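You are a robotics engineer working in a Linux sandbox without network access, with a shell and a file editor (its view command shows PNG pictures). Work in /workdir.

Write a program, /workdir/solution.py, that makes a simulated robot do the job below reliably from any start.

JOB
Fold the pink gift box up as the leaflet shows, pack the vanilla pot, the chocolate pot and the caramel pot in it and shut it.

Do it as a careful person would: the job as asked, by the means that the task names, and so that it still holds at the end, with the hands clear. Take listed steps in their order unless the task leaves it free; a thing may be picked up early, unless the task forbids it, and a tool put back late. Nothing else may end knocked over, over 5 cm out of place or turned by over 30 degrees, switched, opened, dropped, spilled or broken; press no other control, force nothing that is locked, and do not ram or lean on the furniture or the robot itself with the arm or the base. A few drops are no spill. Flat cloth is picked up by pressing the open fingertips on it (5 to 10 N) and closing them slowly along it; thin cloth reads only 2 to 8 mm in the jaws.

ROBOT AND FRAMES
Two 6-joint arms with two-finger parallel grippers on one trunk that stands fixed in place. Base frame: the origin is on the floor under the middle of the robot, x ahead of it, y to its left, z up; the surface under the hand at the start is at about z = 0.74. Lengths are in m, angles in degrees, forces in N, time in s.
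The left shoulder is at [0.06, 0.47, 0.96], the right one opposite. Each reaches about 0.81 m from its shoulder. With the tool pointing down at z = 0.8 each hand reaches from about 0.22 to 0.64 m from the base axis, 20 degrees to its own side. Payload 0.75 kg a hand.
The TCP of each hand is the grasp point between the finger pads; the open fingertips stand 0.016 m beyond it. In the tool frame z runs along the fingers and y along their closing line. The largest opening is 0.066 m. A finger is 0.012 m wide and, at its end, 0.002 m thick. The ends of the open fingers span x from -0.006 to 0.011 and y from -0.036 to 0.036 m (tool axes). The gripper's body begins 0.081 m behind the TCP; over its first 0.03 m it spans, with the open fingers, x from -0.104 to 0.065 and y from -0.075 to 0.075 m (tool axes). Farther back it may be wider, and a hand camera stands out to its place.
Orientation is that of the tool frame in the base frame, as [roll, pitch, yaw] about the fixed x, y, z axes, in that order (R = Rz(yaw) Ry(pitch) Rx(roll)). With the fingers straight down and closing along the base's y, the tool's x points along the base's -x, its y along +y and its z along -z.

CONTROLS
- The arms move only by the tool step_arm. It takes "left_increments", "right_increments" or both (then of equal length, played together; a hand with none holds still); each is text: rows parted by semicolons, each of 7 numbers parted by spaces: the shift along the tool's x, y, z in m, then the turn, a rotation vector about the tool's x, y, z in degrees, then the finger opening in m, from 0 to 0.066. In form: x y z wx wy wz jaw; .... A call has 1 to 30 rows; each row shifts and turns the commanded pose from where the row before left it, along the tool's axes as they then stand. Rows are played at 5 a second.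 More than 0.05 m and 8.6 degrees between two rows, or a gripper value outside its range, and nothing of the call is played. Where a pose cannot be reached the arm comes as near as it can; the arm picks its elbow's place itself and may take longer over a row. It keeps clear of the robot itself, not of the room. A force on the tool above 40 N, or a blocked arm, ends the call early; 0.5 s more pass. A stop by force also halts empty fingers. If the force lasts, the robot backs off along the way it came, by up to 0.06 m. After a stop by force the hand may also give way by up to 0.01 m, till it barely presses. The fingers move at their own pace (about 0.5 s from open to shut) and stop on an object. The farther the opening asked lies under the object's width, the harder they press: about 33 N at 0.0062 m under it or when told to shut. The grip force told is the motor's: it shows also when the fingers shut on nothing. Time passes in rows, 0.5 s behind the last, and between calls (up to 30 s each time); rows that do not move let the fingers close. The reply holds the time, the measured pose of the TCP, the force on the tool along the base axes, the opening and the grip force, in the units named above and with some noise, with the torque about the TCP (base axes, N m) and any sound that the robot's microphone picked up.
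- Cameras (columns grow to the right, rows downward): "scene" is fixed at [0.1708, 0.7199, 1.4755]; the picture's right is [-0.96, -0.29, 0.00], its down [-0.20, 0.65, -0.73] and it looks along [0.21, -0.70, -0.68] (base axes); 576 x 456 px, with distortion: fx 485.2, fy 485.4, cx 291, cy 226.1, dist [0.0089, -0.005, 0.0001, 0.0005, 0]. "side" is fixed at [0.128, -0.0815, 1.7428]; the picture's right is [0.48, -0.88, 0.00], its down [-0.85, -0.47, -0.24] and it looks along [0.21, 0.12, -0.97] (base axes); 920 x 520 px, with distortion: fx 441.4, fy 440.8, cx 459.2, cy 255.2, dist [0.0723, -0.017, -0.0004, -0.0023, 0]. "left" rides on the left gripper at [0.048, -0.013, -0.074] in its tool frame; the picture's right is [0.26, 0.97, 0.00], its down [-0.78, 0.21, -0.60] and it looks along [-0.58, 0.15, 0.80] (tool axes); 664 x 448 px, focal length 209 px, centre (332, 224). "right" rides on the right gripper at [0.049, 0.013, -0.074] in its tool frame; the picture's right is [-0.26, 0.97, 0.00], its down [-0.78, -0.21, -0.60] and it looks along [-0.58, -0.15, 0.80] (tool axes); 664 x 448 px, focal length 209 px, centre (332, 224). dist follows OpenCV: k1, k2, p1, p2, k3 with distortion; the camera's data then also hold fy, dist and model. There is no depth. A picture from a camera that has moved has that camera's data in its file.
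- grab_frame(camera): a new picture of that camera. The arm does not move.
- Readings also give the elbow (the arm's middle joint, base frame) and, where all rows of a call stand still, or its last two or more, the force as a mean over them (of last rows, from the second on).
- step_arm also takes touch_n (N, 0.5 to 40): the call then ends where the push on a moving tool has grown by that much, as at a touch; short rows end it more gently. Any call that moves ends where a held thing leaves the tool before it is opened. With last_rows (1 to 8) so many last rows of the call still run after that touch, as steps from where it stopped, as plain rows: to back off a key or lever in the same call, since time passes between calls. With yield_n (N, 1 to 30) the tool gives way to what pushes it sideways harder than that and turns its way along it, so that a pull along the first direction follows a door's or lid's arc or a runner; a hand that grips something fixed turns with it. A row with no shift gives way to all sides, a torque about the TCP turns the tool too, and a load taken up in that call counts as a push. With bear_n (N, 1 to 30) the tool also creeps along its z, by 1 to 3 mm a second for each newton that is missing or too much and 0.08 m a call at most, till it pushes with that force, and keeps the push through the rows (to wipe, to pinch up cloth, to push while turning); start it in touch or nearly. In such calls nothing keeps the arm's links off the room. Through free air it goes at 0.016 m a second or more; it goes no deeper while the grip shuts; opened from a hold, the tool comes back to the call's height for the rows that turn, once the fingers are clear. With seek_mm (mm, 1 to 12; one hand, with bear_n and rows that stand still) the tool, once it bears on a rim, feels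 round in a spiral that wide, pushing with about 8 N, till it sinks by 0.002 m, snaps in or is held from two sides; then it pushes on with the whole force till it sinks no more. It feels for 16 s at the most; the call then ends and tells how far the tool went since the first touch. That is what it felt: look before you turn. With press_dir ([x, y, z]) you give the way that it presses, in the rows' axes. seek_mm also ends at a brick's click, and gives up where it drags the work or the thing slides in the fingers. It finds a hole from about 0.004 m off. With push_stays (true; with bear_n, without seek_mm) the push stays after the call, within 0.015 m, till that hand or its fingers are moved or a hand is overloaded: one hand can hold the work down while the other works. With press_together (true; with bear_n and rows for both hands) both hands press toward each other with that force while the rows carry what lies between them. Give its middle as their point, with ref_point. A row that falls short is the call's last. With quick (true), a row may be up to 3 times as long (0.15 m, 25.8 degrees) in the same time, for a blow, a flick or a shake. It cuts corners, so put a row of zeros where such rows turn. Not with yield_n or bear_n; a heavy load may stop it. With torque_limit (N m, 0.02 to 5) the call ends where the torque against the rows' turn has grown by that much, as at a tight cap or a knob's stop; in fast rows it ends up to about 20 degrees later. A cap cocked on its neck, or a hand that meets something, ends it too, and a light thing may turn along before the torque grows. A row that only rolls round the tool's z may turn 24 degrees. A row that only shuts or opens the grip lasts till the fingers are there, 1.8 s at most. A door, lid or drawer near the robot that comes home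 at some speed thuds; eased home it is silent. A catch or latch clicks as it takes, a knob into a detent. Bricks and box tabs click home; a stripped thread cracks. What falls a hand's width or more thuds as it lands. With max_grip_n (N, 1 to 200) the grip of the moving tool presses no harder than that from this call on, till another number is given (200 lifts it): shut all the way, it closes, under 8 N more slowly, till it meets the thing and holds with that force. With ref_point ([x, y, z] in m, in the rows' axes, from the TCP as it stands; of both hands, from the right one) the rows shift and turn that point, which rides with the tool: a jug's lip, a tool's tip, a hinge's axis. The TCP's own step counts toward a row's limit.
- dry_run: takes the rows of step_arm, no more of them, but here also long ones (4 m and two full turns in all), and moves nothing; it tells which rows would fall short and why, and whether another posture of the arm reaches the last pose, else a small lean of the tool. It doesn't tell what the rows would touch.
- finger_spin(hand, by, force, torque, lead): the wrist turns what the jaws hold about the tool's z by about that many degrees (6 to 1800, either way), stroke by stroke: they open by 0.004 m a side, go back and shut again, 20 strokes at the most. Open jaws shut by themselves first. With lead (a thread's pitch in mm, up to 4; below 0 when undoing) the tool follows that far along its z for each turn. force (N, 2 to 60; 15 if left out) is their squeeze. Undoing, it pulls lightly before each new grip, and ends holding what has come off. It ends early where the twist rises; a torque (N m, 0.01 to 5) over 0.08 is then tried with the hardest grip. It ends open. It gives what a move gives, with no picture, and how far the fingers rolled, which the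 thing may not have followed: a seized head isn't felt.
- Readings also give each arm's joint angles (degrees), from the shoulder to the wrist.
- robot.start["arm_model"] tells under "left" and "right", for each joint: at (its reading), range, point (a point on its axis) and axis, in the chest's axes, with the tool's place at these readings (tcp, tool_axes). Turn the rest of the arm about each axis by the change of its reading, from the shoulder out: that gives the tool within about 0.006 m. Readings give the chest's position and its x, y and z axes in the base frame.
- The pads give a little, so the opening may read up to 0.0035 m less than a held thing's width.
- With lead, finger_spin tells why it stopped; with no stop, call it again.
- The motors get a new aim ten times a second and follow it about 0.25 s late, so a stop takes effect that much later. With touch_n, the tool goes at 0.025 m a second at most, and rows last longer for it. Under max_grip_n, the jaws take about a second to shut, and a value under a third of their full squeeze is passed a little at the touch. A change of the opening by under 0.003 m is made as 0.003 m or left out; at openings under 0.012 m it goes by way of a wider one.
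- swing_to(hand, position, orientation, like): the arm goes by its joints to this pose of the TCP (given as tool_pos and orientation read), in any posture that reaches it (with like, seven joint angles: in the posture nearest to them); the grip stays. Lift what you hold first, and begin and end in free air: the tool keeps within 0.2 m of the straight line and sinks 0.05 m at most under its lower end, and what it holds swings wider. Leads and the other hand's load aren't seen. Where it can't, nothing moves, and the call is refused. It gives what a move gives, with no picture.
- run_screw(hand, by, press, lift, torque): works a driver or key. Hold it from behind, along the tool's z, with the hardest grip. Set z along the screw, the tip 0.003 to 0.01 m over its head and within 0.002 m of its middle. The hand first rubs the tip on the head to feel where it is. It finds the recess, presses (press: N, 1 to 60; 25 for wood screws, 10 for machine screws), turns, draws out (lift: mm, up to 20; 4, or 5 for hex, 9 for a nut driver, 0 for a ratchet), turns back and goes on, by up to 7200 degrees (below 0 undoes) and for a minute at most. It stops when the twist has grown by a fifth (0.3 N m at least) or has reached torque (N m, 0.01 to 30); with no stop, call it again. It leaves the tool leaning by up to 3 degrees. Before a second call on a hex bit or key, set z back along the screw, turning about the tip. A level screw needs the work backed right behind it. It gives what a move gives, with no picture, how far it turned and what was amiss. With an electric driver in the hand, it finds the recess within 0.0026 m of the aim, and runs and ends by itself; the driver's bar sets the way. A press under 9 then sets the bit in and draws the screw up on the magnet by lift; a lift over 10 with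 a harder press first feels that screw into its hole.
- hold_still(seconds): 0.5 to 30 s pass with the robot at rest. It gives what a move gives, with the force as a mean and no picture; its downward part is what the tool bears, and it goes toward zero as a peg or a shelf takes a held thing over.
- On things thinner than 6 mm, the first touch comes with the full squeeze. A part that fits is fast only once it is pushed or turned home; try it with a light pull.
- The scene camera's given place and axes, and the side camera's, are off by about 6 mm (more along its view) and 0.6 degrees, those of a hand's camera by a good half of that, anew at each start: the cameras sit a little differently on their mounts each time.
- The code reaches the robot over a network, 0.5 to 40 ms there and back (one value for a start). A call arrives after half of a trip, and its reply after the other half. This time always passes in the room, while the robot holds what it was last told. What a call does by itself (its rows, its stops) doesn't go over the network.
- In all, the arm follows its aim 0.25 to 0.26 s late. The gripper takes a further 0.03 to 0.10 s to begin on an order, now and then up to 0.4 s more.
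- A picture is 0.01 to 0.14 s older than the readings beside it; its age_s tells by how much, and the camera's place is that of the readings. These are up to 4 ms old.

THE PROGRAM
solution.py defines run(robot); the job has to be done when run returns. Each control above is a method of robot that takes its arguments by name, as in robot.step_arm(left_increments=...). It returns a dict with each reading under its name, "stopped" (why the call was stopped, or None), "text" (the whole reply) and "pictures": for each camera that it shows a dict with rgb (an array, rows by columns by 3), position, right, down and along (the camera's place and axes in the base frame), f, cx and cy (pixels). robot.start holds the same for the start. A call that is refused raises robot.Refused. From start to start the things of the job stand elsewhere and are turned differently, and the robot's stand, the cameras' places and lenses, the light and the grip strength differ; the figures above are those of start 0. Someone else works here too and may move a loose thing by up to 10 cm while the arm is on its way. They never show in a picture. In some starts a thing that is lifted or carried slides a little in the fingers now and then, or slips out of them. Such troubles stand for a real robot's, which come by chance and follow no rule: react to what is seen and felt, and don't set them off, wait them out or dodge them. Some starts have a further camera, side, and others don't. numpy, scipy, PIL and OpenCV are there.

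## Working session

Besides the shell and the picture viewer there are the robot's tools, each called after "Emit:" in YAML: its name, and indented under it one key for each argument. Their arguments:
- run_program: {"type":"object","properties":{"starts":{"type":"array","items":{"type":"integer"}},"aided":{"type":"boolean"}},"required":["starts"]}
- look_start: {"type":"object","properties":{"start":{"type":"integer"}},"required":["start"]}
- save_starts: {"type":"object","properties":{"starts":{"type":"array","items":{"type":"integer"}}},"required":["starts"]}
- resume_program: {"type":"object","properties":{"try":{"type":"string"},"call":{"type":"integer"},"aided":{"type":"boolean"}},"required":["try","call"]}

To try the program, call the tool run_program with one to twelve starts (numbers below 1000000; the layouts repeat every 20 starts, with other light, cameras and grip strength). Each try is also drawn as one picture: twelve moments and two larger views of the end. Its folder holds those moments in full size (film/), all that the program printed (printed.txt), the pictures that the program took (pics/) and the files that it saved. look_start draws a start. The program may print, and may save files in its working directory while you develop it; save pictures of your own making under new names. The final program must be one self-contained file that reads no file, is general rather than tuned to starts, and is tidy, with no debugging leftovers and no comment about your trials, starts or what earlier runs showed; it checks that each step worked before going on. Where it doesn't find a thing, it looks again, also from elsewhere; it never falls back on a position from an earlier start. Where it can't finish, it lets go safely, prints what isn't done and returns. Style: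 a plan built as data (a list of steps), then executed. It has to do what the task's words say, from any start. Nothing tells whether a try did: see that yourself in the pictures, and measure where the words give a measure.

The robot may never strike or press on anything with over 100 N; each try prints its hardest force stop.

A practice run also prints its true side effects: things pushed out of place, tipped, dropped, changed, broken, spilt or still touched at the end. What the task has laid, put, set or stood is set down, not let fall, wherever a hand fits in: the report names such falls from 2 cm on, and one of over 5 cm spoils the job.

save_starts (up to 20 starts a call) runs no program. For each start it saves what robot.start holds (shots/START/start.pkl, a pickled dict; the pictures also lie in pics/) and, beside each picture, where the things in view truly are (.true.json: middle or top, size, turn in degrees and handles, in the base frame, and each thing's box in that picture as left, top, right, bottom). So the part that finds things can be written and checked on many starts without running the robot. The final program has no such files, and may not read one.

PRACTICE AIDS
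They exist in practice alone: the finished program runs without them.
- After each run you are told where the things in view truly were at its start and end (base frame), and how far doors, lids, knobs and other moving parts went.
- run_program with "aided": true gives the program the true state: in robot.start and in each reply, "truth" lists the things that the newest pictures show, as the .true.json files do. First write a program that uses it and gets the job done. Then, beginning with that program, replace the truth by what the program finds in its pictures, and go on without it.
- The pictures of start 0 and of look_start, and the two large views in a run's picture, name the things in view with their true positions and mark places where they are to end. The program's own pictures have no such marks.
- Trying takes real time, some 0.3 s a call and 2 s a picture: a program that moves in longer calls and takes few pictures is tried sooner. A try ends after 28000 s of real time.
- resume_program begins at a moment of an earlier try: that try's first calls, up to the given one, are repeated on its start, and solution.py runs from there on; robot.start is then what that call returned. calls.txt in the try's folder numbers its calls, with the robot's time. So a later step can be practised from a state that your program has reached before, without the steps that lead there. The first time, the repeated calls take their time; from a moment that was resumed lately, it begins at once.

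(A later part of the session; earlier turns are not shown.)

```bash
cd /workdir; cat src/p3_arm.py src/p4_worker.py
```

```text
from p2_vision import *


# ---------------------------------------------------------------- moving

# A waypoint: the true pose of the fingertips' middle, the opening, and the force (N) to push with.
Spot = namedtuple("Spot", "pose jaw push", defaults=(None, np.zeros(3)))
JOINT_STIFFNESS = np.array([75, 240, 300, 60, 140, 15])
SAG = np.radians([0, -0.125, -0.1, -0.42, -0.2, -1.2])
FRICTION = np.radians([[0.16, 0.28, 0.25, 0.2, 0.21, 0.13], [0, 0.06, 0.04, 0, 0, 0]])


def between(a, b, share):
    return frame(a[:3, 3] + share * (b[:3, 3] - a[:3, 3]), a[:3, :3] @ turn(share * turn_of(inv(a) @ b)))


def distance(a, b, step, swing):
    """How many steps of that length (m) and swing (degrees) lie between two poses."""
    return max(norm(a[:3, 3] - b[:3, 3]) / step, np.degrees(norm(turn_of(inv(a) @ b))) / swing)


class Arm:
    """One arm: its readings, and commands that lead it by as much as its joints' friction holds it back."""

    def __init__(self, hand, chain, start):
        self.hand, self.chain, self.lag = hand, chain, np.zeros((2, 6))
        self.read(start)
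        self.command, self.jaw, self.push, self.aim = self.pose, self.width, np.zeros(3), self.joints

    def read(self, reply):
        hand = self.hand
        axes = Rotation.from_euler("xyz", reply[hand + "_orientation"], degrees=True).as_matrix()
        self.pose = frame(reply[hand + "_tool_pos"], axes)
        self.joints = self.chain.solve(self.pose, np.radians(reply[hand + "_joint angles"])[Chain.JOINTS])[0]
        self.width, self.grip = np.clip(reply[hand + "_gripper_width"], 0, 66 * MM), reply[hand + "_grasp_force"]
        self.force = np.array(reply[hand + "_wrist_force"])

    def dead_band(self, joints):
        """Least and greatest lead of the command at which each joint stays at rest."""
        tool, points, axes = self.chain.forward(joints)
        masses = [(0.35 * points[1] + 0.65 * points[2], 0.9, 2), ((points[2] + points[3]) / 2, 0.32, 3),
                  ((points[3] + points[4]) / 2, 0.41, 4), ((points[4] + points[5]) / 2, 0.12, 5),
                  (apply(tool, (-0.02, 0, -0.105)), 0.95, 6)]
        load = np.array([sum(m * np.cross(c - points[j], (0, 0, -9.81)) @ axes[j] for c, m, k in masses if j < k)
                         for j in range(6)])
        sag, friction = SAG * load, FRICTION[0] + FRICTION[1] * np.abs(load)
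        return np.array([sag - friction, sag + friction]) + self.lag

    def give(self, joints, push):
        """How far the joints yield when the fingertips push with that force."""
        tool, points, axes = self.chain.forward(joints)
        return np.cross(axes, (tool @ TIP)[:3, 3] - points) @ push / JOINT_STIFFNESS

    def origin(self):
        """Where the next move begins: a pushing arm goes on from its aim, a free one from where it is."""
        return self.aim if self.push.any() else self.joints

    def astray(self):
        return norm((self.chain.forward(self.aim)[0] - self.pose)[:3, 3])

    def rows(self, path, before):
        """Text rows for a path of (joint angles, jaw, push) that begins at the given joint angles."""
        before = before + self.give(before, self.push)
        lead = self.chain.solve(self.command, before)[0] - before
        rows = []
        for self.aim, self.jaw, self.push in path:
            give = self.give(self.aim, self.push)
            joints = self.aim + give
            low, high = self.dead_band(joints)
            lead = np.clip(np.clip(lead, low, high) + 6 * (joints - before) + 0.4 * give, low, high)
            pose = self.chain.forward(joints + lead)[0]
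            pose = between(self.command, pose, 1 / max(1, distance(self.command, pose, 0.048, 8.4)))
            step = inv(self.command) @ pose
            rows.append(" ".join("%.6f" % n for n in (*step[:3, 3], *np.degrees(turn_of(step)), self.jaw)))
            self.command, before = pose, joints
        self.leading = (lead - low) / (high - low)
        return "; ".join(rows)

    def learn(self):
        """After a free move: what is left of the error is the joints' sag in this posture."""
        if np.abs(self.aim - self.joints).max() < np.radians(1.5):
            share = 0.2 + 0.5 * np.array([1 - self.leading, self.leading])
            lag = np.clip(self.lag + share * (self.aim - self.joints), -0.01, 0.01)
            low, high = self.dead_band(self.joints) - self.lag + lag
            self.lag = lag + np.outer([-0.5, 0.5], np.maximum(np.radians(0.1) - (high - low), 0))


class Rig:
    """The robot, moved in terms of where its fingertips truly are."""

    def __init__(self, robot):
        self.robot, start = robot, robot.start
        chest = frame(start["chest position"], np.transpose(start["chest axes"]))
        self.chains = {h: Chain(start["arm_model"][h], chest) for h in HANDS}
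        self.arms = {h: Arm(h, self.chains[h], start) for h in HANDS}
        self.tracker = Tracker(self.chains)
        self.reply, self.clicks = start, 0

    def take(self, reply):
        self.reply = reply
        self.clicks += any(line.startswith("heard") and "click" in line for line in reply["text"].splitlines())
        for arm in self.arms.values():
            arm.read(reply)

    def wait(self, seconds):
        self.take(self.robot.hold_still(seconds=seconds))

    def anchor(self, hand):
        """Rows only shift the commanded pose. A swing to where the hand is makes that pose known."""
        arm = self.arms[hand]
        goal = arm.chain.forward(arm.joints + arm.dead_band(arm.joints).mean(0))[0]
        try:
            self.take(self.robot.swing_to(
                hand=hand, position=goal[:3, 3].tolist(), like=self.reply[hand + "_joint angles"],
                orientation=Rotation.from_matrix(goal[:3, :3]).as_euler("xyz", True).tolist()))
        except self.robot.Refused:
            goal = arm.pose
        arm.command, arm.aim, arm.push = goal, arm.joints, np.zeros(3)

    def picture(self, camera):
        data = self.robot.grab_frame(camera=camera)["pictures"][camera]
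        return Picture(camera, data, {h: a.joints for h, a in self.arms.items()},
                       {h: a.width for h, a in self.arms.items()})

    def tip(self, hand):
        """True pose of the point midway between the fingertips."""
        return self.tracker.tool(hand, self.arms[hand].joints) @ TIP

    def joints_for(self, hand, tip, near):
        tracker = self.tracker
        offsets, play = tracker.x[tracker.OFFSETS[hand]], nudge(tracker.x[tracker.PLAY[hand]])
        joints, miss = self.chains[hand].solve(tip @ inv(TIP) @ inv(play), near + offsets, safe=True)
        return joints - offsets, miss

    def straight_path(self, hand, way, step=25 * MM, swing=5.5):
        """Joint angles, opening and push, row by row through the waypoints; and the worst miss."""
        arm, path, worst = self.arms[hand], [], 0
        joints = arm.origin()
        here = Spot(self.tracker.tool(hand, joints) @ TIP, arm.jaw, arm.push)
        for spot in way:
            spot = spot._replace(jaw=here.jaw if spot.jaw is None else spot.jaw)
            count = int(max(distance(here.pose, spot.pose, step, swing), norm(spot.push - here.push) / 6)) + 1
            for share in np.arange(1, count + 1) / count:
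                goal, miss = self.joints_for(hand, between(here.pose, spot.pose, share), joints)
                parts, worst = int(np.degrees(np.abs(goal - joints).max()) / 12) + 1, max(worst, miss)
                path += [(q, spot.jaw, here.push + share * (spot.push - here.push))
                         for q in np.linspace(joints, goal, parts + 1)[1:]]
                joints = goal
            here = spot
        return path, worst

    def joint_path(self, hand, way):
        """Like straight_path, but each joint turns evenly: for long ways through free air."""
        arm, path = self.arms[hand], []
        joints, jaw = arm.origin(), arm.jaw
        for spot in way:
            tool = spot.pose @ inv(TIP)
            alike = distance(arm.chain.forward(joints)[0], tool, 0.15, 12) < 1
            goal, miss = self.joints_for(hand, spot.pose, joints if alike else arm.chain.posture(tool))
            poses = [arm.chain.forward(q)[0] for q in np.linspace(joints, goal, 9)]
            count = int(max(8 * max(distance(a, b, 30 * MM, 6.5) for a, b in zip(poses, poses[1:])),
                            np.degrees(np.abs(goal - joints).max()) / 12)) + 1
            jaw = jaw if spot.jaw is None else spot.jaw
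            path += [(q, jaw, np.zeros(3)) for q in np.linspace(joints, goal, count + 1)[1:]]
            joints = goal
        return path, miss

    def send(self, **arguments):
        """One step_arm call. If it doesn't run its course, both commanded poses have to be made known again."""
        try:
            self.take(self.robot.step_arm(**arguments))
            stopped = self.reply["stopped"]
        except self.robot.Refused as refusal:
            stopped = str(refusal)
        if stopped or any(arm.astray() > 45 * MM for arm in self.arms.values()):
            for hand in HANDS:
                self.anchor(hand)
            raise (Slip if "left the tool" in str(stopped) else Trouble)(stopped or "an arm is held up")

    def play(self, paths, free=False, **options):
        """Play the hands' paths together. After a free move, one that touches nothing firm, the arms learn."""
        count = max(len(path) for path in paths.values())
        paths = {hand: path + path[-1:] * (count - len(path)) for hand, path in paths.items()}
        for first in range(0, count, 30):
            rows = {}
            for hand, path in paths.items():
                arm = self.arms[hand]
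                rows[hand + "_increments"] = arm.rows(path[first:first + 30], arm.aim if first else arm.origin())
            self.send(**rows, **options)
        if free:
            for hand in paths:
                self.arms[hand].learn()
from p3_arm import *


# ---------------------------------------------------------------- working at the box

def tool_axes(yaw=0.0, lean_u=0.0, lean_v=0.0):
    """Tool axes in the box frame. At yaw 0 the jaws close along u with the camera in front;
    the leans (degrees) tip the gripper's body toward +u and +v."""
    return turn(np.radians([-lean_v, lean_u, 0.0])) @ turn(np.radians(yaw + 90) * W) @ np.diag([-1.0, 1, -1])


def axes_from(body, camera):
    """Tool axes with the gripper's body in one direction from the tips, and its camera toward another."""
    z = -unit(body)
    x = unit(camera - z * (camera @ z))
    return np.c_[x, np.cross(z, x), z]


def jaw_line(axes, toward):
    """The closing line of the jaws, pointing that way."""
    return axes[:, 1] * np.sign(axes[:, 1] @ toward)


class Aim(namedtuple("Aim", "point axes jaw push", defaults=(None, 0))):
    """A waypoint in the box frame (mm): the point midway between the fingertips, the tool's axes,
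    the opening (None keeps it) and the push (N; a number pushes down)."""

    def moved(self, u=0, v=0, w=0):
        return self._replace(point=np.add(self.point, (u, v, w)))

    def back(self, length):
        return self._replace(point=self.point - length * self.axes[:, 2])

    def opened(self, jaw):
        return self._replace(jaw=jaw)

    def pushing(self, push):
        return self._replace(push=push)


class Worker(Rig):
    """Moves and looks, all relative to the box."""
    PARKING = {LEFT: (0.31, 0.39, 0.90), RIGHT: (0.31, -0.15, 0.92)}

    def __init__(self, robot):
        super().__init__(robot)
        self.engaged, self.packed = dict.fromkeys(HANDS), set()
        for hand in HANDS:
            self.anchor(hand)

    def angle(self, name):
        return self.tracker.angle(name)

    def width(self, hand):
        return self.arms[hand].width / MM

    def spot(self, aim):
        desk = self.tracker.desk()
        push = -aim.push * W if np.isscalar(aim.push) else desk[:3, :3] @ aim.push
        return Spot(desk @ frame(np.multiply(aim.point, MM), aim.axes), None if aim.jaw is None else aim.jaw * MM, push)

    def aim_at(self, pose):
        pose = inv(self.tracker.desk()) @ pose
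        return Aim(pose[:3, 3] / MM, pose[:3, :3])

    def here(self, hand):
        return self.aim_at(self.tip(hand))

    def gap_to(self, hand, aim):
        return norm(self.here(hand).point - aim.point)

    def reaches(self, hand, aim):
        pose = self.spot(aim).pose
        return self.joints_for(hand, pose, self.chains[hand].posture(pose @ inv(TIP)))[1] < MM

    # ---- moving

    def both(self, ways, step=25, swing=5.5, slack=5, **options):
        """Straight moves of one or both hands through their aims, in steps of that many mm and degrees."""
        paths = {}
        for hand, way in ways.items():
            paths[hand], miss = self.straight_path(hand, [self.spot(aim) for aim in way], step * MM, swing)
            if miss > slack * MM:
                raise Trouble(f"the {hand} hand cannot reach there")
        self.play(paths, **options)

    def go(self, hand, *aims, **options):
        self.both({hand: aims}, **options)

    def glide(self, hand, *aims, **options):
        """A move that meets nothing but air or a loose flap."""
        self.go(hand, *aims, free=True, **options)

    def feel_way(self, hand, *aims, **options):
        """Glide, and make sure that nothing has held the hand up."""
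        way = unit(aims[-1].point - self.here(hand).point)
        self.glide(hand, *aims, **options)
        if (aims[-1].point - self.here(hand).point) @ way > 8.5:
            raise Trouble(f"something is in the {hand} hand's way")

    def settle(self, hand, *aims, tries=1, **options):
        """Glide, then make good what is left of the error."""
        self.glide(hand, *aims, **options)
        for _ in range(tries):
            if self.gap_to(hand, aims[-1]) > 0.8:
                self.glide(hand, aims[-1])

    def squeeze(self, hand, jaw, rows=4, **options):
        """Move the jaws alone."""
        arm = self.arms[hand]
        arm.jaw = jaw * MM
        self.send(**{hand + "_increments": "; ".join([f"0 0 0 0 0 0 {arm.jaw:.4f}"] * rows)}, **options)

    def pinch(self, hands, aim_for):
        """Shut the jaws on a sheet of card, and check that it is between them."""
        self.both({hand: [aim_for(hand).opened(jaw) for jaw in (22, 12, 4, 0, 0, 0)] for hand in hands}, max_grip_n=200)
        for hand in hands:
            self.engaged[hand] = "pinch"
            if not 0.4 < self.width(hand) < 4:
                raise Trouble(f"the {hand} hand missed the card")

    def bear_down(self, hand, aim, reading):
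        """Push down harder and harder, till the force reads that much or something clicks."""
        push, clicks = 12, self.clicks
        for _ in range(5):
            self.go(hand, *[aim.pushing(push)] * 4)
            missing = reading - norm(self.arms[hand].force)
            if missing < 2 or self.clicks > clicks:
                break
            push += min(0.6 * missing, 7)

    def withdraw(self, hand, length=70, wider=16):
        """Open the jaws a little and draw the hand back along its fingers."""
        if self.engaged[hand]:
            self.engaged[hand] = None
            here, jaw = self.here(hand), min(self.width(hand) + wider, 66)
            self.go(hand, here, here.opened(jaw), here, here.back(10), here.back(length), slack=np.inf, max_grip_n=200)

    def obstacles(self, hand):
        other = self.arms[OTHER[hand]]
        parts = np.vstack([(part[:, None] + part).reshape(-1, 3) / 2 for part in hand_parts(other.width)])
        return np.vstack([self.tracker.faces(), apply(self.tracker.tool(other.hand, other.joints), parts)]
                         + [cap + POT_SKIN for cap in self.tracker.pots.values()])

    def parking(self, hand):
        axes = turn(-np.pi / 2 * W) @ tool_axes(0, -8 if hand == LEFT else 8)
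        return self.aim_at(frame(self.PARKING[hand], axes)).opened(66)

    def travel(self, hand, aim):
        """A long way through free air, by the shortest of some routes that keeps well off everything."""
        self.withdraw(hand)
        other = OTHER[hand]
        if not self.engaged[other] and SIDE[hand] * (aim.point - self.here(other).point)[0] < 110:
            self.park(other)
        here, points, best = self.here(hand), self.obstacles(hand), (np.inf, None)
        for detour, height in lattice((0, 1), (0, 100, 140, 180, 220)):
            rise, drop = (a.moved(w=max(height - a.point[2], 0)) for a in (here, aim))
            way = [rise] + [self.parking(hand)] * int(detour) + [drop, aim]
            path, miss = self.joint_path(hand, [self.spot(a) for a in way])
            if miss > 5 * MM:
                continue
            gaps = np.array([clearance(self.tracker.tool(hand, joints), jaw, points) for joints, jaw, _ in path]) / MM
            best = min(best, (len(path) + (np.maximum(20 - gaps, 0) ** 2).sum() / 10, path), key=lambda b: b[0])
            if gaps.min() > 20:
                break
        if best[1] is None:
            raise Trouble(f"the {hand} hand cannot reach there")
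        self.play({hand: best[1]}, free=True)
        if self.gap_to(hand, aim) > 6:
            self.anchor(hand)
            self.glide(hand, aim)

    def park(self, hand):
        if self.gap_to(hand, self.parking(hand)) > 20:
            self.travel(hand, self.parking(hand))

    def approach(self, hand, aim, folds=()):
        """Travel to a place near the work and look from there; follow the box if it has moved."""
        for _ in range(3):
            self.travel(hand, aim)
            self.look(hand, folds={name: self.angle(name) for name in folds})
            if self.gap_to(hand, aim) < 15:
                return
        raise Trouble("the box keeps moving")

    def hold_floor(self, hand, aim):
        """Pin the box to the table with one shut hand."""
        if self.engaged[hand] != "floor" or self.gap_to(hand, aim) > 8:
            self.travel(hand, aim.moved(w=100).pushing(0))
            self.engaged[hand] = "floor"
            self.glide(hand, aim.moved(w=14).pushing(0))
            self.go(hand, aim.moved(w=0.5).pushing(0), aim, step=6)

    def slide_box(self, place, press, drag=0.0):
        """With both hands on it, slide the box to a place (x, y), squared to the robot."""
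        tracker = self.tracker
        goal = frame((*place, tracker.x[2]), turn(-np.pi / 2 * W))
        holds = {hand: self.here(hand) for hand in HANDS}
        for _ in range(2):
            start = tracker.desk()
            shares = np.linspace(0, 1, int(distance(start, goal, 5 * MM, 1.5)) + 2)
            paths = {}
            for hand, hold in holds.items():
                local = frame(hold.point * MM, hold.axes)
                push = unit((goal @ local - start @ local)[:3, 3]) * drag - press * W
                way = [Spot(between(start, goal, share) @ local, None, push) for share in shares]
                paths[hand] = self.straight_path(hand, way + [Spot(goal @ local, None, -press * W)])[0]
            self.play(paths)
            left, right = (self.tip(hand)[:3, 3] for hand in HANDS)
            span, held = right - left, holds[RIGHT].point - holds[LEFT].point
            yaw = np.arctan2(span[1], span[0]) - np.arctan2(held[1], held[0])
            middle = (left + right - turn(yaw * W) @ (holds[LEFT].point + holds[RIGHT].point) * MM) / 2
            tracker.reset([0, 1, 5], [3 * MM, 3 * MM, 0.03], [*middle[:2], yaw])
            if distance(tracker.desk(), goal, 4 * MM, 1.5) < 1:
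                break

    # ---- looking

    def look(self, *cameras, folds=()):
        """Bring the belief up to date. Folds that were just worked on come with their likely angles.
        If the box is not as believed, all cameras look for it. Gives the first camera's picture."""
        tracker, pictures = self.tracker, [self.picture(camera) for camera in cameras]
        tracker.loosen(2 * MM)
        likely, former, before = dict(folds), {name: self.angle(name) for name in folds}, tracker.belief()
        fit = tracker.locate(pictures, likely, former)
        if fit.match < tracker.LEAST_MATCH or tracker.strays(fit):
            pictures += [self.picture(camera) for camera in (*HANDS, "scene") if camera not in cameras]
            tracker.believe(before)
            if tracker.relocate(pictures, likely, former).match < 0.35:
                tracker.believe(before)
                raise Trouble("the box is not in sight")
        return pictures[0]

    def inspect(self, hand, **folds):
        """After work on some folds: draw back and see where they have come to rest."""
        self.withdraw(hand)
        if self.width(hand) < 60:
            self.glide(hand, self.here(hand).opened(66), slack=np.inf)
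        self.look(hand, "scene", folds={name.replace("_", " "): angle for name, angle in folds.items()})
```

```bash
cd /workdir; cat src/p5_skills.py src/p6_ends.py
```

```text
from p4_worker import *


# ---------------------------------------------------------------- the flat blank

FOLDING_PLACE, PACKING_PLACE = (0.346, 0.176), (0.346, 0.06)
SET_SECONDS = 8
FLOOR_HOLDS = {"flat": Aim((75, 25, 1), tool_axes(-70, 22, -10), 0, 14),
               RIGHT: Aim((75, -8, 1), tool_axes(180, 22, -10), 0, 16),
               LEFT: Aim((-55, 0, 1), tool_axes(90, -8, -3), 0, 14)}


def find_blank(job):
    """Find the flat blank and set the cameras by it; from the parking places if it doesn't show from here."""
    tracker = job.tracker
    for attempt in range(2):
        pictures = [job.picture(camera) for camera in (*HANDS, "scene")]
        before = tracker.belief()
        tracker.search_box(pictures)
        tracker.update(pictures[2:], 45)
        for picture in pictures[:2]:
            tracker.seat_camera(picture)
            tracker.search_wrist(picture)
        tracker.update(pictures[:2], 30)
        if all(picture.matches[:, 1].sum() > 0.6 * len(picture.matches) + 10 for picture in pictures):
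            return
        tracker.believe(before)
        job.both({hand: [job.parking(hand).moved(w=60 + 40 * attempt)] for hand in HANDS}, slack=np.inf)
    raise Trouble("the blank is not in sight")


def off_place(job, place, shift, swing):
    """Whether the box lies farther than that from a place, or more turned than that from square."""
    return distance(job.tracker.desk(), frame((*place, TABLE_Z), turn(-np.pi / 2 * W)), shift, swing) > 1


def drag_blank(job):
    """Slide the blank under two shut hands to where both arms reach all of it."""
    def hold(hand):
        aims = [Aim((142 * SIDE[hand], 0, 1.5), tool_axes(0, lean * SIDE[hand], 3), 0)
                for lean in ((8, 20, 32) if hand == LEFT else (18, 26, 34, 42))]
        return next((aim for aim in aims if job.reaches(hand, aim.moved(w=100))), aims[-1])

    for hand in HANDS:
        if job.angle("front") > 5:
            job.travel(hand, hold(hand).moved(w=100).opened(66))
    for _ in range(8):
        holds = {hand: hold(hand) for hand in HANDS}
        for height, jaw in ((100, 66), (30, 40)):
            job.both({hand: [aim.moved(w=height).opened(jaw)] for hand, aim in holds.items()}, free=True, slack=30)
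            before = job.tracker.desk()
            job.look(*HANDS)
            if height == 30 and not off_place(job, FOLDING_PLACE, 7 * MM, 2.5):
                return
            if distance(job.tracker.desk(), before, 20 * MM, 6) > 1:
                job.both({hand: [job.here(hand).moved(w=100 - height)] for hand in HANDS}, slack=30)
                break
        else:
            job.both({hand: [aim.moved(w=12)] for hand, aim in holds.items()}, free=True)
            job.both({hand: [aim, aim.pushing(7)] for hand, aim in holds.items()}, step=6)
            job.slide_box(FOLDING_PLACE, press=7, drag=5)
            job.both({hand: [aim, aim.moved(w=15)] for hand, aim in holds.items()})
    raise Trouble("the blank does not stay in place")


def pry(job, name, edge, outward, roll, grip):
    """Start a flap that lies flat: one fingertip stands on the card, the other nips the flap's
    edge, and the hand rolls about the first."""
    heel = np.array([*edge, 0]) - 65.5 * outward
    upright = tool_axes(90 if outward[1] else 0)

    def aim(width, angle, lift=0):
        way = outward * cos(angle) + W * sin(angle)
        return Aim(heel + way * (2 + width / 2) + lift * W, turn(np.cross(outward, W) * np.radians(angle)) @ upright, width)

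    if edge[0] < 0:
        job.hold_floor(RIGHT, FLOOR_HOLDS["flat"])
    else:
        job.park(RIGHT)
    job.approach(LEFT, aim(66, 0, 50))
    for angle in (-1.4, -2.2, -0.8, -2.8):
        job.settle(LEFT, aim(66, angle, 9), tries=2, max_grip_n=grip)
        job.engaged[LEFT] = "pry"
        job.go(LEFT, aim(66, angle, 1.5), aim(66, angle).pushing(14), step=4)
        press = 14 + np.clip(27 - norm(job.arms[LEFT].force), -5, 5)
        job.go(LEFT, aim(66, angle).pushing(press))
        job.squeeze(LEFT, 42)
        width = job.width(LEFT)
        if width > 56:
            break
        job.go(LEFT, aim(width, angle, 7))
    for angles, least in ((np.r_[ramp(angle, 1, 0.3), ramp(1, 3, 0.5), ramp(3, 14, 1)], 56),
                          (ramp(14, roll, 1.5), 47), ([roll] * 16, 47)):
        if job.width(LEFT) > least:
            job.go(LEFT, *[aim(width - 7 * (a / 42) ** 2, a).opened(42).pushing(press) for a in angles])
            angle = angles[-1]
    width = job.width(LEFT)
    wider, held = min(width + 7, 66), width > 47
    job.go(LEFT, aim(width, angle, 0.5).pushing(0.3 * press), aim(wider, angle, 4), aim(wider, angle, 10),
           aim(wider, angle / 2, 45), aim(66, 0, 70))
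    job.engaged[LEFT] = None
    job.inspect(LEFT, **{name: roll / 2 if held else job.angle(name) + 4})
    if not held and job.angle(name) < roll / 2:
        raise Trouble("the flap has slipped out of the nip")


# ---------------------------------------------------------------- front and back walls, ears

def wall_frame(wall, angle):
    """The foot of a long wall at that angle, the way up it, and its inner side."""
    way = V if wall == "back" else -V
    return 51 * way + 0.75 * W, way * cos(angle) + W * sin(angle), W * cos(angle) - way * sin(angle)


def fold_front(job):
    """Push the front wall well past upright with one finger, so that it springs back to about upright."""
    axes = tool_axes(90, -20, -3)

    def aim(angle, gap=0, force=0):
        foot, up, inner = wall_frame("front", angle)
        hang = np.interp(angle, [20, 50], [8, 13]) * wall_frame("front", max(angle, 90))[1]
        tip = foot + 55.8 * up - hang - np.interp(angle, [20, 90, 150], [0, 0.75, 3.3]) * inner + 22 * U - gap * V
        return Aim(tip + 33 * jaw_line(axes, V), axes, 66, force * inner + np.interp(angle, [30, 70], [3, 0]) * V * (force > 0))

    job.hold_floor(RIGHT, FLOOR_HOLDS["flat"])
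    job.approach(LEFT, aim(job.angle("front"), 7).moved(w=60))
    start = max(job.angle("front"), 13)
    job.glide(LEFT, aim(start, 7).moved(w=15))
    job.settle(LEFT, aim(start, 7))
    job.engaged[LEFT] = "push"
    job.go(LEFT, aim(start, 0, 0.5), step=4)
    job.go(LEFT, *[aim(angle, 0, np.interp(angle, [20, 160], [1, 4])) for angle in ramp(start, 151, 3)])
    job.wait(SET_SECONDS)
    job.go(LEFT, *[aim(angle, 0, 1) for angle in ramp(151, 100, 4)], aim(95, 8))
    for side in HANDS:
        job.tracker.expect(side + " front ear", -11, 4)
    job.inspect(LEFT, front=86)


def from_left(angle, tilt, rise=0):
    """Tool axes that come from the left at a sheet that slopes up to the back, with the jaws across it."""
    _, up, inner = wall_frame("back", angle)
    return axes_from(cos(rise) * (sin(tilt) * up - cos(tilt) * U) + sin(rise) * inner, up)


def raise_back(job):
    """Slip a finger under the left wing and on under the lid, and swing lid and back wall upright."""
    def aim(angle, u=-80):
        _, up, inner = wall_frame("back", angle)
        axes = from_left(angle, np.interp(angle, [0, 90], [0, 35]), np.interp(angle, [0, 45, 90], [36, 18, 12]))
        return Aim((u, 51, 6 * cos(angle)) + 115 * up + 30 * jaw_line(axes, inner), axes, 60)

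    job.hold_floor(RIGHT, FLOOR_HOLDS[RIGHT])
    start = job.angle("back") * (job.angle("back") > 6)
    job.approach(LEFT, aim(start, -168).moved(w=35))
    job.settle(LEFT, aim(start, -160), tries=3)
    job.engaged[LEFT] = "push"
    job.go(LEFT, aim(start), step=8)
    job.go(LEFT, *[aim(angle) for angle in ramp(start, 90, 5)])
    job.wait(SET_SECONDS)
    job.go(LEFT, *[aim(angle) for angle in ramp(90, 50, 5)], aim(50, -140))
    job.tracker.expect("left wing", job.angle("left wing"), 8)
    job.inspect(LEFT, back=48)


def crease_back(job):
    """Pinch the lid near its hinge and fold the back wall far over; the lid bends back and stays out of the way."""
    def aim(angle, lid, effort=0):
        foot, up, inner = wall_frame("back", angle)
        push = np.interp(angle, [50, 100, 128, 151], [0, 4.5, 4, 0]) * inner - np.interp(angle, [65, 90, 128, 151], [0, 11, 8, 0]) * W
        return Aim(foot + 55.8 * up - 84 * U + 20 * wall_frame("back", angle + lid)[1], from_left(angle + lid, 40), 0, effort * push)

    job.hold_floor(RIGHT, FLOOR_HOLDS[RIGHT])
    job.approach(LEFT, aim(job.angle("back"), job.angle("lid")).opened(60).back(90))
    start, lid = job.angle("back"), job.angle("lid")
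    job.engaged[LEFT] = "pinch"
    job.settle(LEFT, aim(start, lid).opened(50))
    job.pinch([LEFT], lambda _: aim(start, lid))
    job.go(LEFT, *[aim(*both, 1) for both in ramp((start, lid), (128, -62), 3)])
    job.park(RIGHT)
    job.go(LEFT, *[aim(*both, 1) for both in ramp((128, -62), (151, -65), 3)])
    job.wait(SET_SECONDS)
    job.go(LEFT, *[aim(*both) for both in ramp((151, -65), (82, -37), 3)])
    job.withdraw(LEFT, 100, wider=48)
    job.tracker.loosen(4 * MM)
    job.tracker.expect("left wing", 12, 6)
    job.inspect(LEFT, back=80, lid=-37)


def fold_ear(job, hand, wall):
    """Push an ear well past its place with the shut fingers while the other hand pins the floor."""
    name, out = f"{hand} {wall} ear", SIDE[hand] * U

    def aim(angle, gap=0):
        foot, up, inner = wall_frame(wall, job.angle(wall))
        along, outer = out * cos(angle) + inner * sin(angle), out * sin(angle) - inner * cos(angle)
        point = (foot + 103.5 * out + np.interp(angle, [0, 150], [29, 25]) * up
                 + np.interp(angle, [0, 50], [41, 38]) * along + (4.5 + gap) * outer)
        if wall == "front":
            axes = tool_axes(95, SIDE[hand] * 22, np.interp(angle, [0, 130], [0, 4]))
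        elif hand == LEFT:
            axes = tool_axes(105, np.interp(angle, [0, 60], [-40, -36]), np.interp(angle, [0, 130], [-10, -20]))
        else:
            axes = tool_axes(70, np.interp(angle, [0, 90], [36, 22]), np.interp(angle, [0, 130], [0, -20]))
        return Aim(point, axes, 0)

    if job.engaged[hand]:
        job.park(hand)
    job.hold_floor(OTHER[hand], FLOOR_HOLDS[OTHER[hand]])
    job.approach(hand, aim(job.angle(name), 10).back(70).opened(66))
    start = job.angle(name)
    job.glide(hand, aim(start, 10).back(40))
    job.engaged[hand] = "push"
    job.settle(hand, aim(start, 10))
    for first, last in ((start, max(start, 60)), (max(start, 60), 100), (100, 150)):
        job.glide(hand, *[aim(angle) for angle in ramp(first, last, 8)])
    job.wait(SET_SECONDS)
    job.glide(hand, *[aim(angle) for angle in ramp(150, 90, 8)], aim(90, 10))
    job.inspect(hand, **{name: 85, wall: min(job.angle(wall), 78 if wall == "front" else 70)})


def stand_wall(job, wall):
    """Pinch a long wall's left ear and bring the wall upright; the back wall is held there, and with it the box."""
    back = wall == "back"

    def aim(angle):
        foot, up, inner = wall_frame(wall, angle)
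        lean = -14 + 0.9 * (92 - angle) if back else 2 - 0.9 * (92 - angle)
        return Aim(foot - 103.5 * U + (9 if back else 30) * up + 32.5 * inner, tool_axes(180, 0, lean), 0)

    job.park(RIGHT)
    job.approach(LEFT, aim(job.angle(wall)).moved(w=95 if back else 75).opened(66), folds=(wall, f"left {wall} ear"))
    start, end = min(job.angle(wall), 88), 95
    job.engaged[LEFT] = "pinch"
    job.settle(LEFT, *[aim(start).moved(w=height).opened(32) for height in (55, 20, 0)])
    job.pinch([LEFT], lambda _: aim(start))
    job.go(LEFT, *[aim(angle).pushing(4 * (angle - start) / (end - start)) for angle in ramp(start, end, 2)])
    job.tracker.expect(f"left {wall} ear", 90, 2)
    if back:
        job.go(LEFT, job.here(LEFT).pushing(14))
        job.tracker.expect(wall, 92, 2)
        job.engaged[LEFT] = "ear"
    else:
        job.wait(SET_SECONDS)
        job.go(LEFT, aim(90))
        job.inspect(LEFT, front=87)
from p5_skills import *


# ---------------------------------------------------------------- the end walls
# These moves lie in a plane across the end: places are (outward from the box's middle, up), in mm.

def slope(angle):
    return np.array([cos(angle), sin(angle)])


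def end_aim(hand, tip, width, lean, push=0):
    """The outer fingertip at a place, the other a width inward of it, the hand leaning outward."""
    side = SIDE[hand]
    forward = np.interp(lean, [0, 28, 44], [-13, -2, 0]) if hand == LEFT else np.interp(lean, [0, 20, 44], [-18, -8, 2])
    out, up = np.array(tip) - width / 2 * slope(-lean)
    axes = turn(side * np.radians(lean) * V) @ tool_axes(0, 0, forward)
    return Aim(np.array([side * out, -8 if hand == LEFT else 0, up]), axes, width, push)


def ridge(outer, top):
    """Where the top strip meets the inner wall, for these angles of outer wall and strip."""
    return np.array([105.8, 0.75]) + 55.9 * slope(outer) + 5 * slope(outer + top)


def clamp_end(job, hand, push=12):
    """Grip a locked end wall low down, which presses it home and holds the box."""
    def aim(height, jaw):
        return end_aim(hand, (103.3, height), 0, 0).opened(jaw)

    if job.engaged[hand] != "end":
        job.approach(hand, aim(95, 66))
        job.engaged[hand] = "end"
        job.glide(hand, aim(70, 30), aim(20, 30))
        job.go(hand, aim(8, 30), aim(5, 12), aim(3, 12).pushing(min(push, 4)))
        job.go(hand, *[aim(3, 0).pushing(min(push, 6))] * 3, aim(2, 0).pushing(push), max_grip_n=200)


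def hold_for_end(job, hand):
    """The other hand holds the box: by the back ear while no end is locked, then by the locked end."""
    if hand == LEFT:
        clamp_end(job, RIGHT)
    elif job.engaged[LEFT] != "ear":
        stand_wall(job, "back")


def raise_end(job, hand):
    """Scoop the inner wall up, pinch it and pull the outer wall up by it."""
    def scoop(angle):
        return end_aim(hand, ridge(np.interp(angle, [25, 63], [0, 4]), 5) + 54.3 * slope(angle) - 17 * slope(63), 30, 27)

    def pull(outer):
        inner = np.interp(outer, [4, 40, 80], [63, 75, 90])
        return end_aim(hand, ridge(outer, 5) + 39 * slope(inner), 0, 90 - inner)

    hold_for_end(job, hand)
    start = end_aim(hand, (230, 7), 30, 27)
    job.approach(hand, start.moved(w=100).opened(66))
    job.glide(hand, start.moved(w=15))
    job.settle(hand, start)
    job.engaged[hand] = "pinch"
    job.go(hand, *[scoop(angle) for angle in ramp(22, 63, 4)],
           *[end_aim(hand, ridge(4, 5) + 39 * slope(63), width, 27) for width in (20, 10, 1)],
           pull(4), pull(4), pull(4), max_grip_n=200)
    if not 0.4 < job.width(hand) < 4:
        raise Trouble(f"the {hand} hand missed the inner wall")
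    job.go(hand, *[pull(angle) for angle in ramp(4, 80, 4)])
    if hand == RIGHT:
        job.slide_box(PACKING_PLACE, press=2)
        job.go(LEFT, job.here(LEFT).pushing(14))
    job.wait(SET_SECONDS)
    job.go(hand, *[pull(angle) for angle in ramp(80, 48, 6)], pull(48).opened(40))
    job.withdraw(hand, 40)
    job.inspect(hand, **{hand + " outer": 42, hand + " inner": 25})


def roll_over(job, hand):
    """Push the outer wall upright and the inner wall over and down, then squeeze the two together."""
    def by_inner_tip(out, up, width, lean):
        return end_aim(hand, (out, up) + width * slope(-lean), width, lean)

    if job.angle(hand + " inner") < 50:
        legs = [[(195, 72, 0, 25)], [(170, 74, 0, 25), (150, 84, 0, 27), (130, 90, 0, 30)],
                [(112, 91, 20, 36), (96, 87, 45, 44)], [(83, 77, 54, 44), (74, 66, 46, 34)]]
    else:
        legs = [[(122, 78, 60, 44)], [(92, 82, 60, 44), (71, 77, 54, 40)]]
    job.travel(hand, by_inner_tip(*legs[0][0]).moved(w=50))
    job.engaged[hand] = "push"
    for leg in legs + [[(69, 55, 41, 20), (69, 44, 39, 8)]]:
        job.glide(hand, *[by_inner_tip(*place) for place in leg], step=6, swing=4)
    for way in ([end_aim(hand, (107.5, up), width, 0) for up, width in ((38, 32), (38, 26), (38, 20), (40, 15), (45, 10))],
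                [end_aim(hand, (106.8, 45), 6, 0).opened(0)] * 6):
        with suppress(Slip):    # the inner wall may give way under the finger
            job.go(hand, *way, max_grip_n=200)
    if job.width(hand) > 6:
        job.squeeze(hand, 0)
    if not 4 < job.width(hand) < 8:
        raise Trouble("the double wall is not between the fingers")


def press_strip(job, hand, clicks):
    """The inner finger keeps the inner wall over its slot while the outer one swings up on the ridge and presses it down."""
    out, held = SIDE[hand] * U, job.here(hand).point

    def aim(swing, width, height, share=1, reach=0):
        body = unit(W - share * 0.29 * out - (0.3 + share * 0.17) * V)
        across = out * cos(swing + reach) + V * sin(swing + reach)
        span = width * unit(across * body[2] - W * (across @ body))
        inner = held[0] * U + (reach - 3 - 4.8 * sin(swing)) * out + np.interp(sin(swing), [0, 1], [held[1], -17]) * V + height * W
        return Aim(inner + span / 2, axes_from(body, SIDE[hand] * np.cross(span, body)), width, 4 * out)

    job.go(hand, aim(0, 6, 45, 0).opened(0))
    job.go(hand, *[aim(swing, np.interp(swing, [0, 55], [10, 58]), np.interp(swing, [0, 60], [45, 42]), min(swing / 25, 1))
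                   for swing in ramp(0, 84, 4)], aim(84, 58, 42))
    if job.gap_to(hand, aim(84, 58, 42)) < 9:
        job.go(hand, aim(84, 58, 36), aim(84, 58, 35).pushing(3 * out - 6 * W), step=2)
        for reach in (2, 4, 0):
            if job.clicks == clicks:
                job.go(hand, *[aim(84, 58, 34, reach=reach).pushing(2 * out - 8 * W)] * 4)
                job.bear_down(hand, aim(84, 58, 33, reach=reach), 34)
        job.go(hand, aim(84, 58, 34).pushing(0), aim(84, 58, 42, reach=-4).pushing(0))
    if job.clicks == clicks:
        job.go(hand, *[aim(swing, 62, 42, reach=-12).pushing(0) for swing in (70, 55)])
        raise Trouble("the tab has not clicked")
    job.go(hand, job.here(hand).moved(w=20))


def lock_end(job, hand):
    """Roll the inner wall over and press the strip down till the tab clicks into the floor."""
    rests = {LEFT: Aim((-140, 0, 1.5), tool_axes(0, -12, 3), 0, 12), RIGHT: Aim((104, 0, 57.5), tool_axes(-90, 18, -5), 0, 12)}
    tracker, clicks = job.tracker, job.clicks
    hold_for_end(job, hand)
    if hand == RIGHT:
        job.go(LEFT, job.here(LEFT).pushing(6))
    try:
        roll_over(job, hand)
        for name, angle in (("outer", 89), ("top", 50), ("inner", 130)):
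            tracker.expect(f"{hand} {name}", angle, 2)
        if off_place(job, PACKING_PLACE, 25 * MM, 8):
            job.slide_box(PACKING_PLACE, press=2)
        job.hold_floor(OTHER[hand], rests[OTHER[hand]])
        job.look(*HANDS)
        press_strip(job, hand, clicks)
    except Trouble:
        for name, angle in (("outer", 52), ("top", 32), ("inner", 74)):
            tracker.expect(f"{hand} {name}", angle, 6)
        job.withdraw(hand, wider=60)
        raise
    for name, angle in (("outer", 89.5), ("top", 92), ("inner", 88), ("front ear", 90), ("back ear", 90)):
        tracker.lock(f"{hand} {name}", angle)
    for name in ("front", "back"):
        tracker.lock(name, 89.5)
    job.inspect(hand)


def slide_to_pots(job):
    """Take the box by both ends to where the right hand reaches all of its floor, unless it stands there."""
    if off_place(job, PACKING_PLACE, 16 * MM, 5):
        for hand in HANDS:
            clamp_end(job, hand, push=2)
        job.slide_box(PACKING_PLACE, press=2)
        for hand in HANDS:
            job.withdraw(hand, 100)
        job.inspect(RIGHT)
        if off_place(job, PACKING_PLACE, 20 * MM, 7):
            raise Trouble("the box has not come along")
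```

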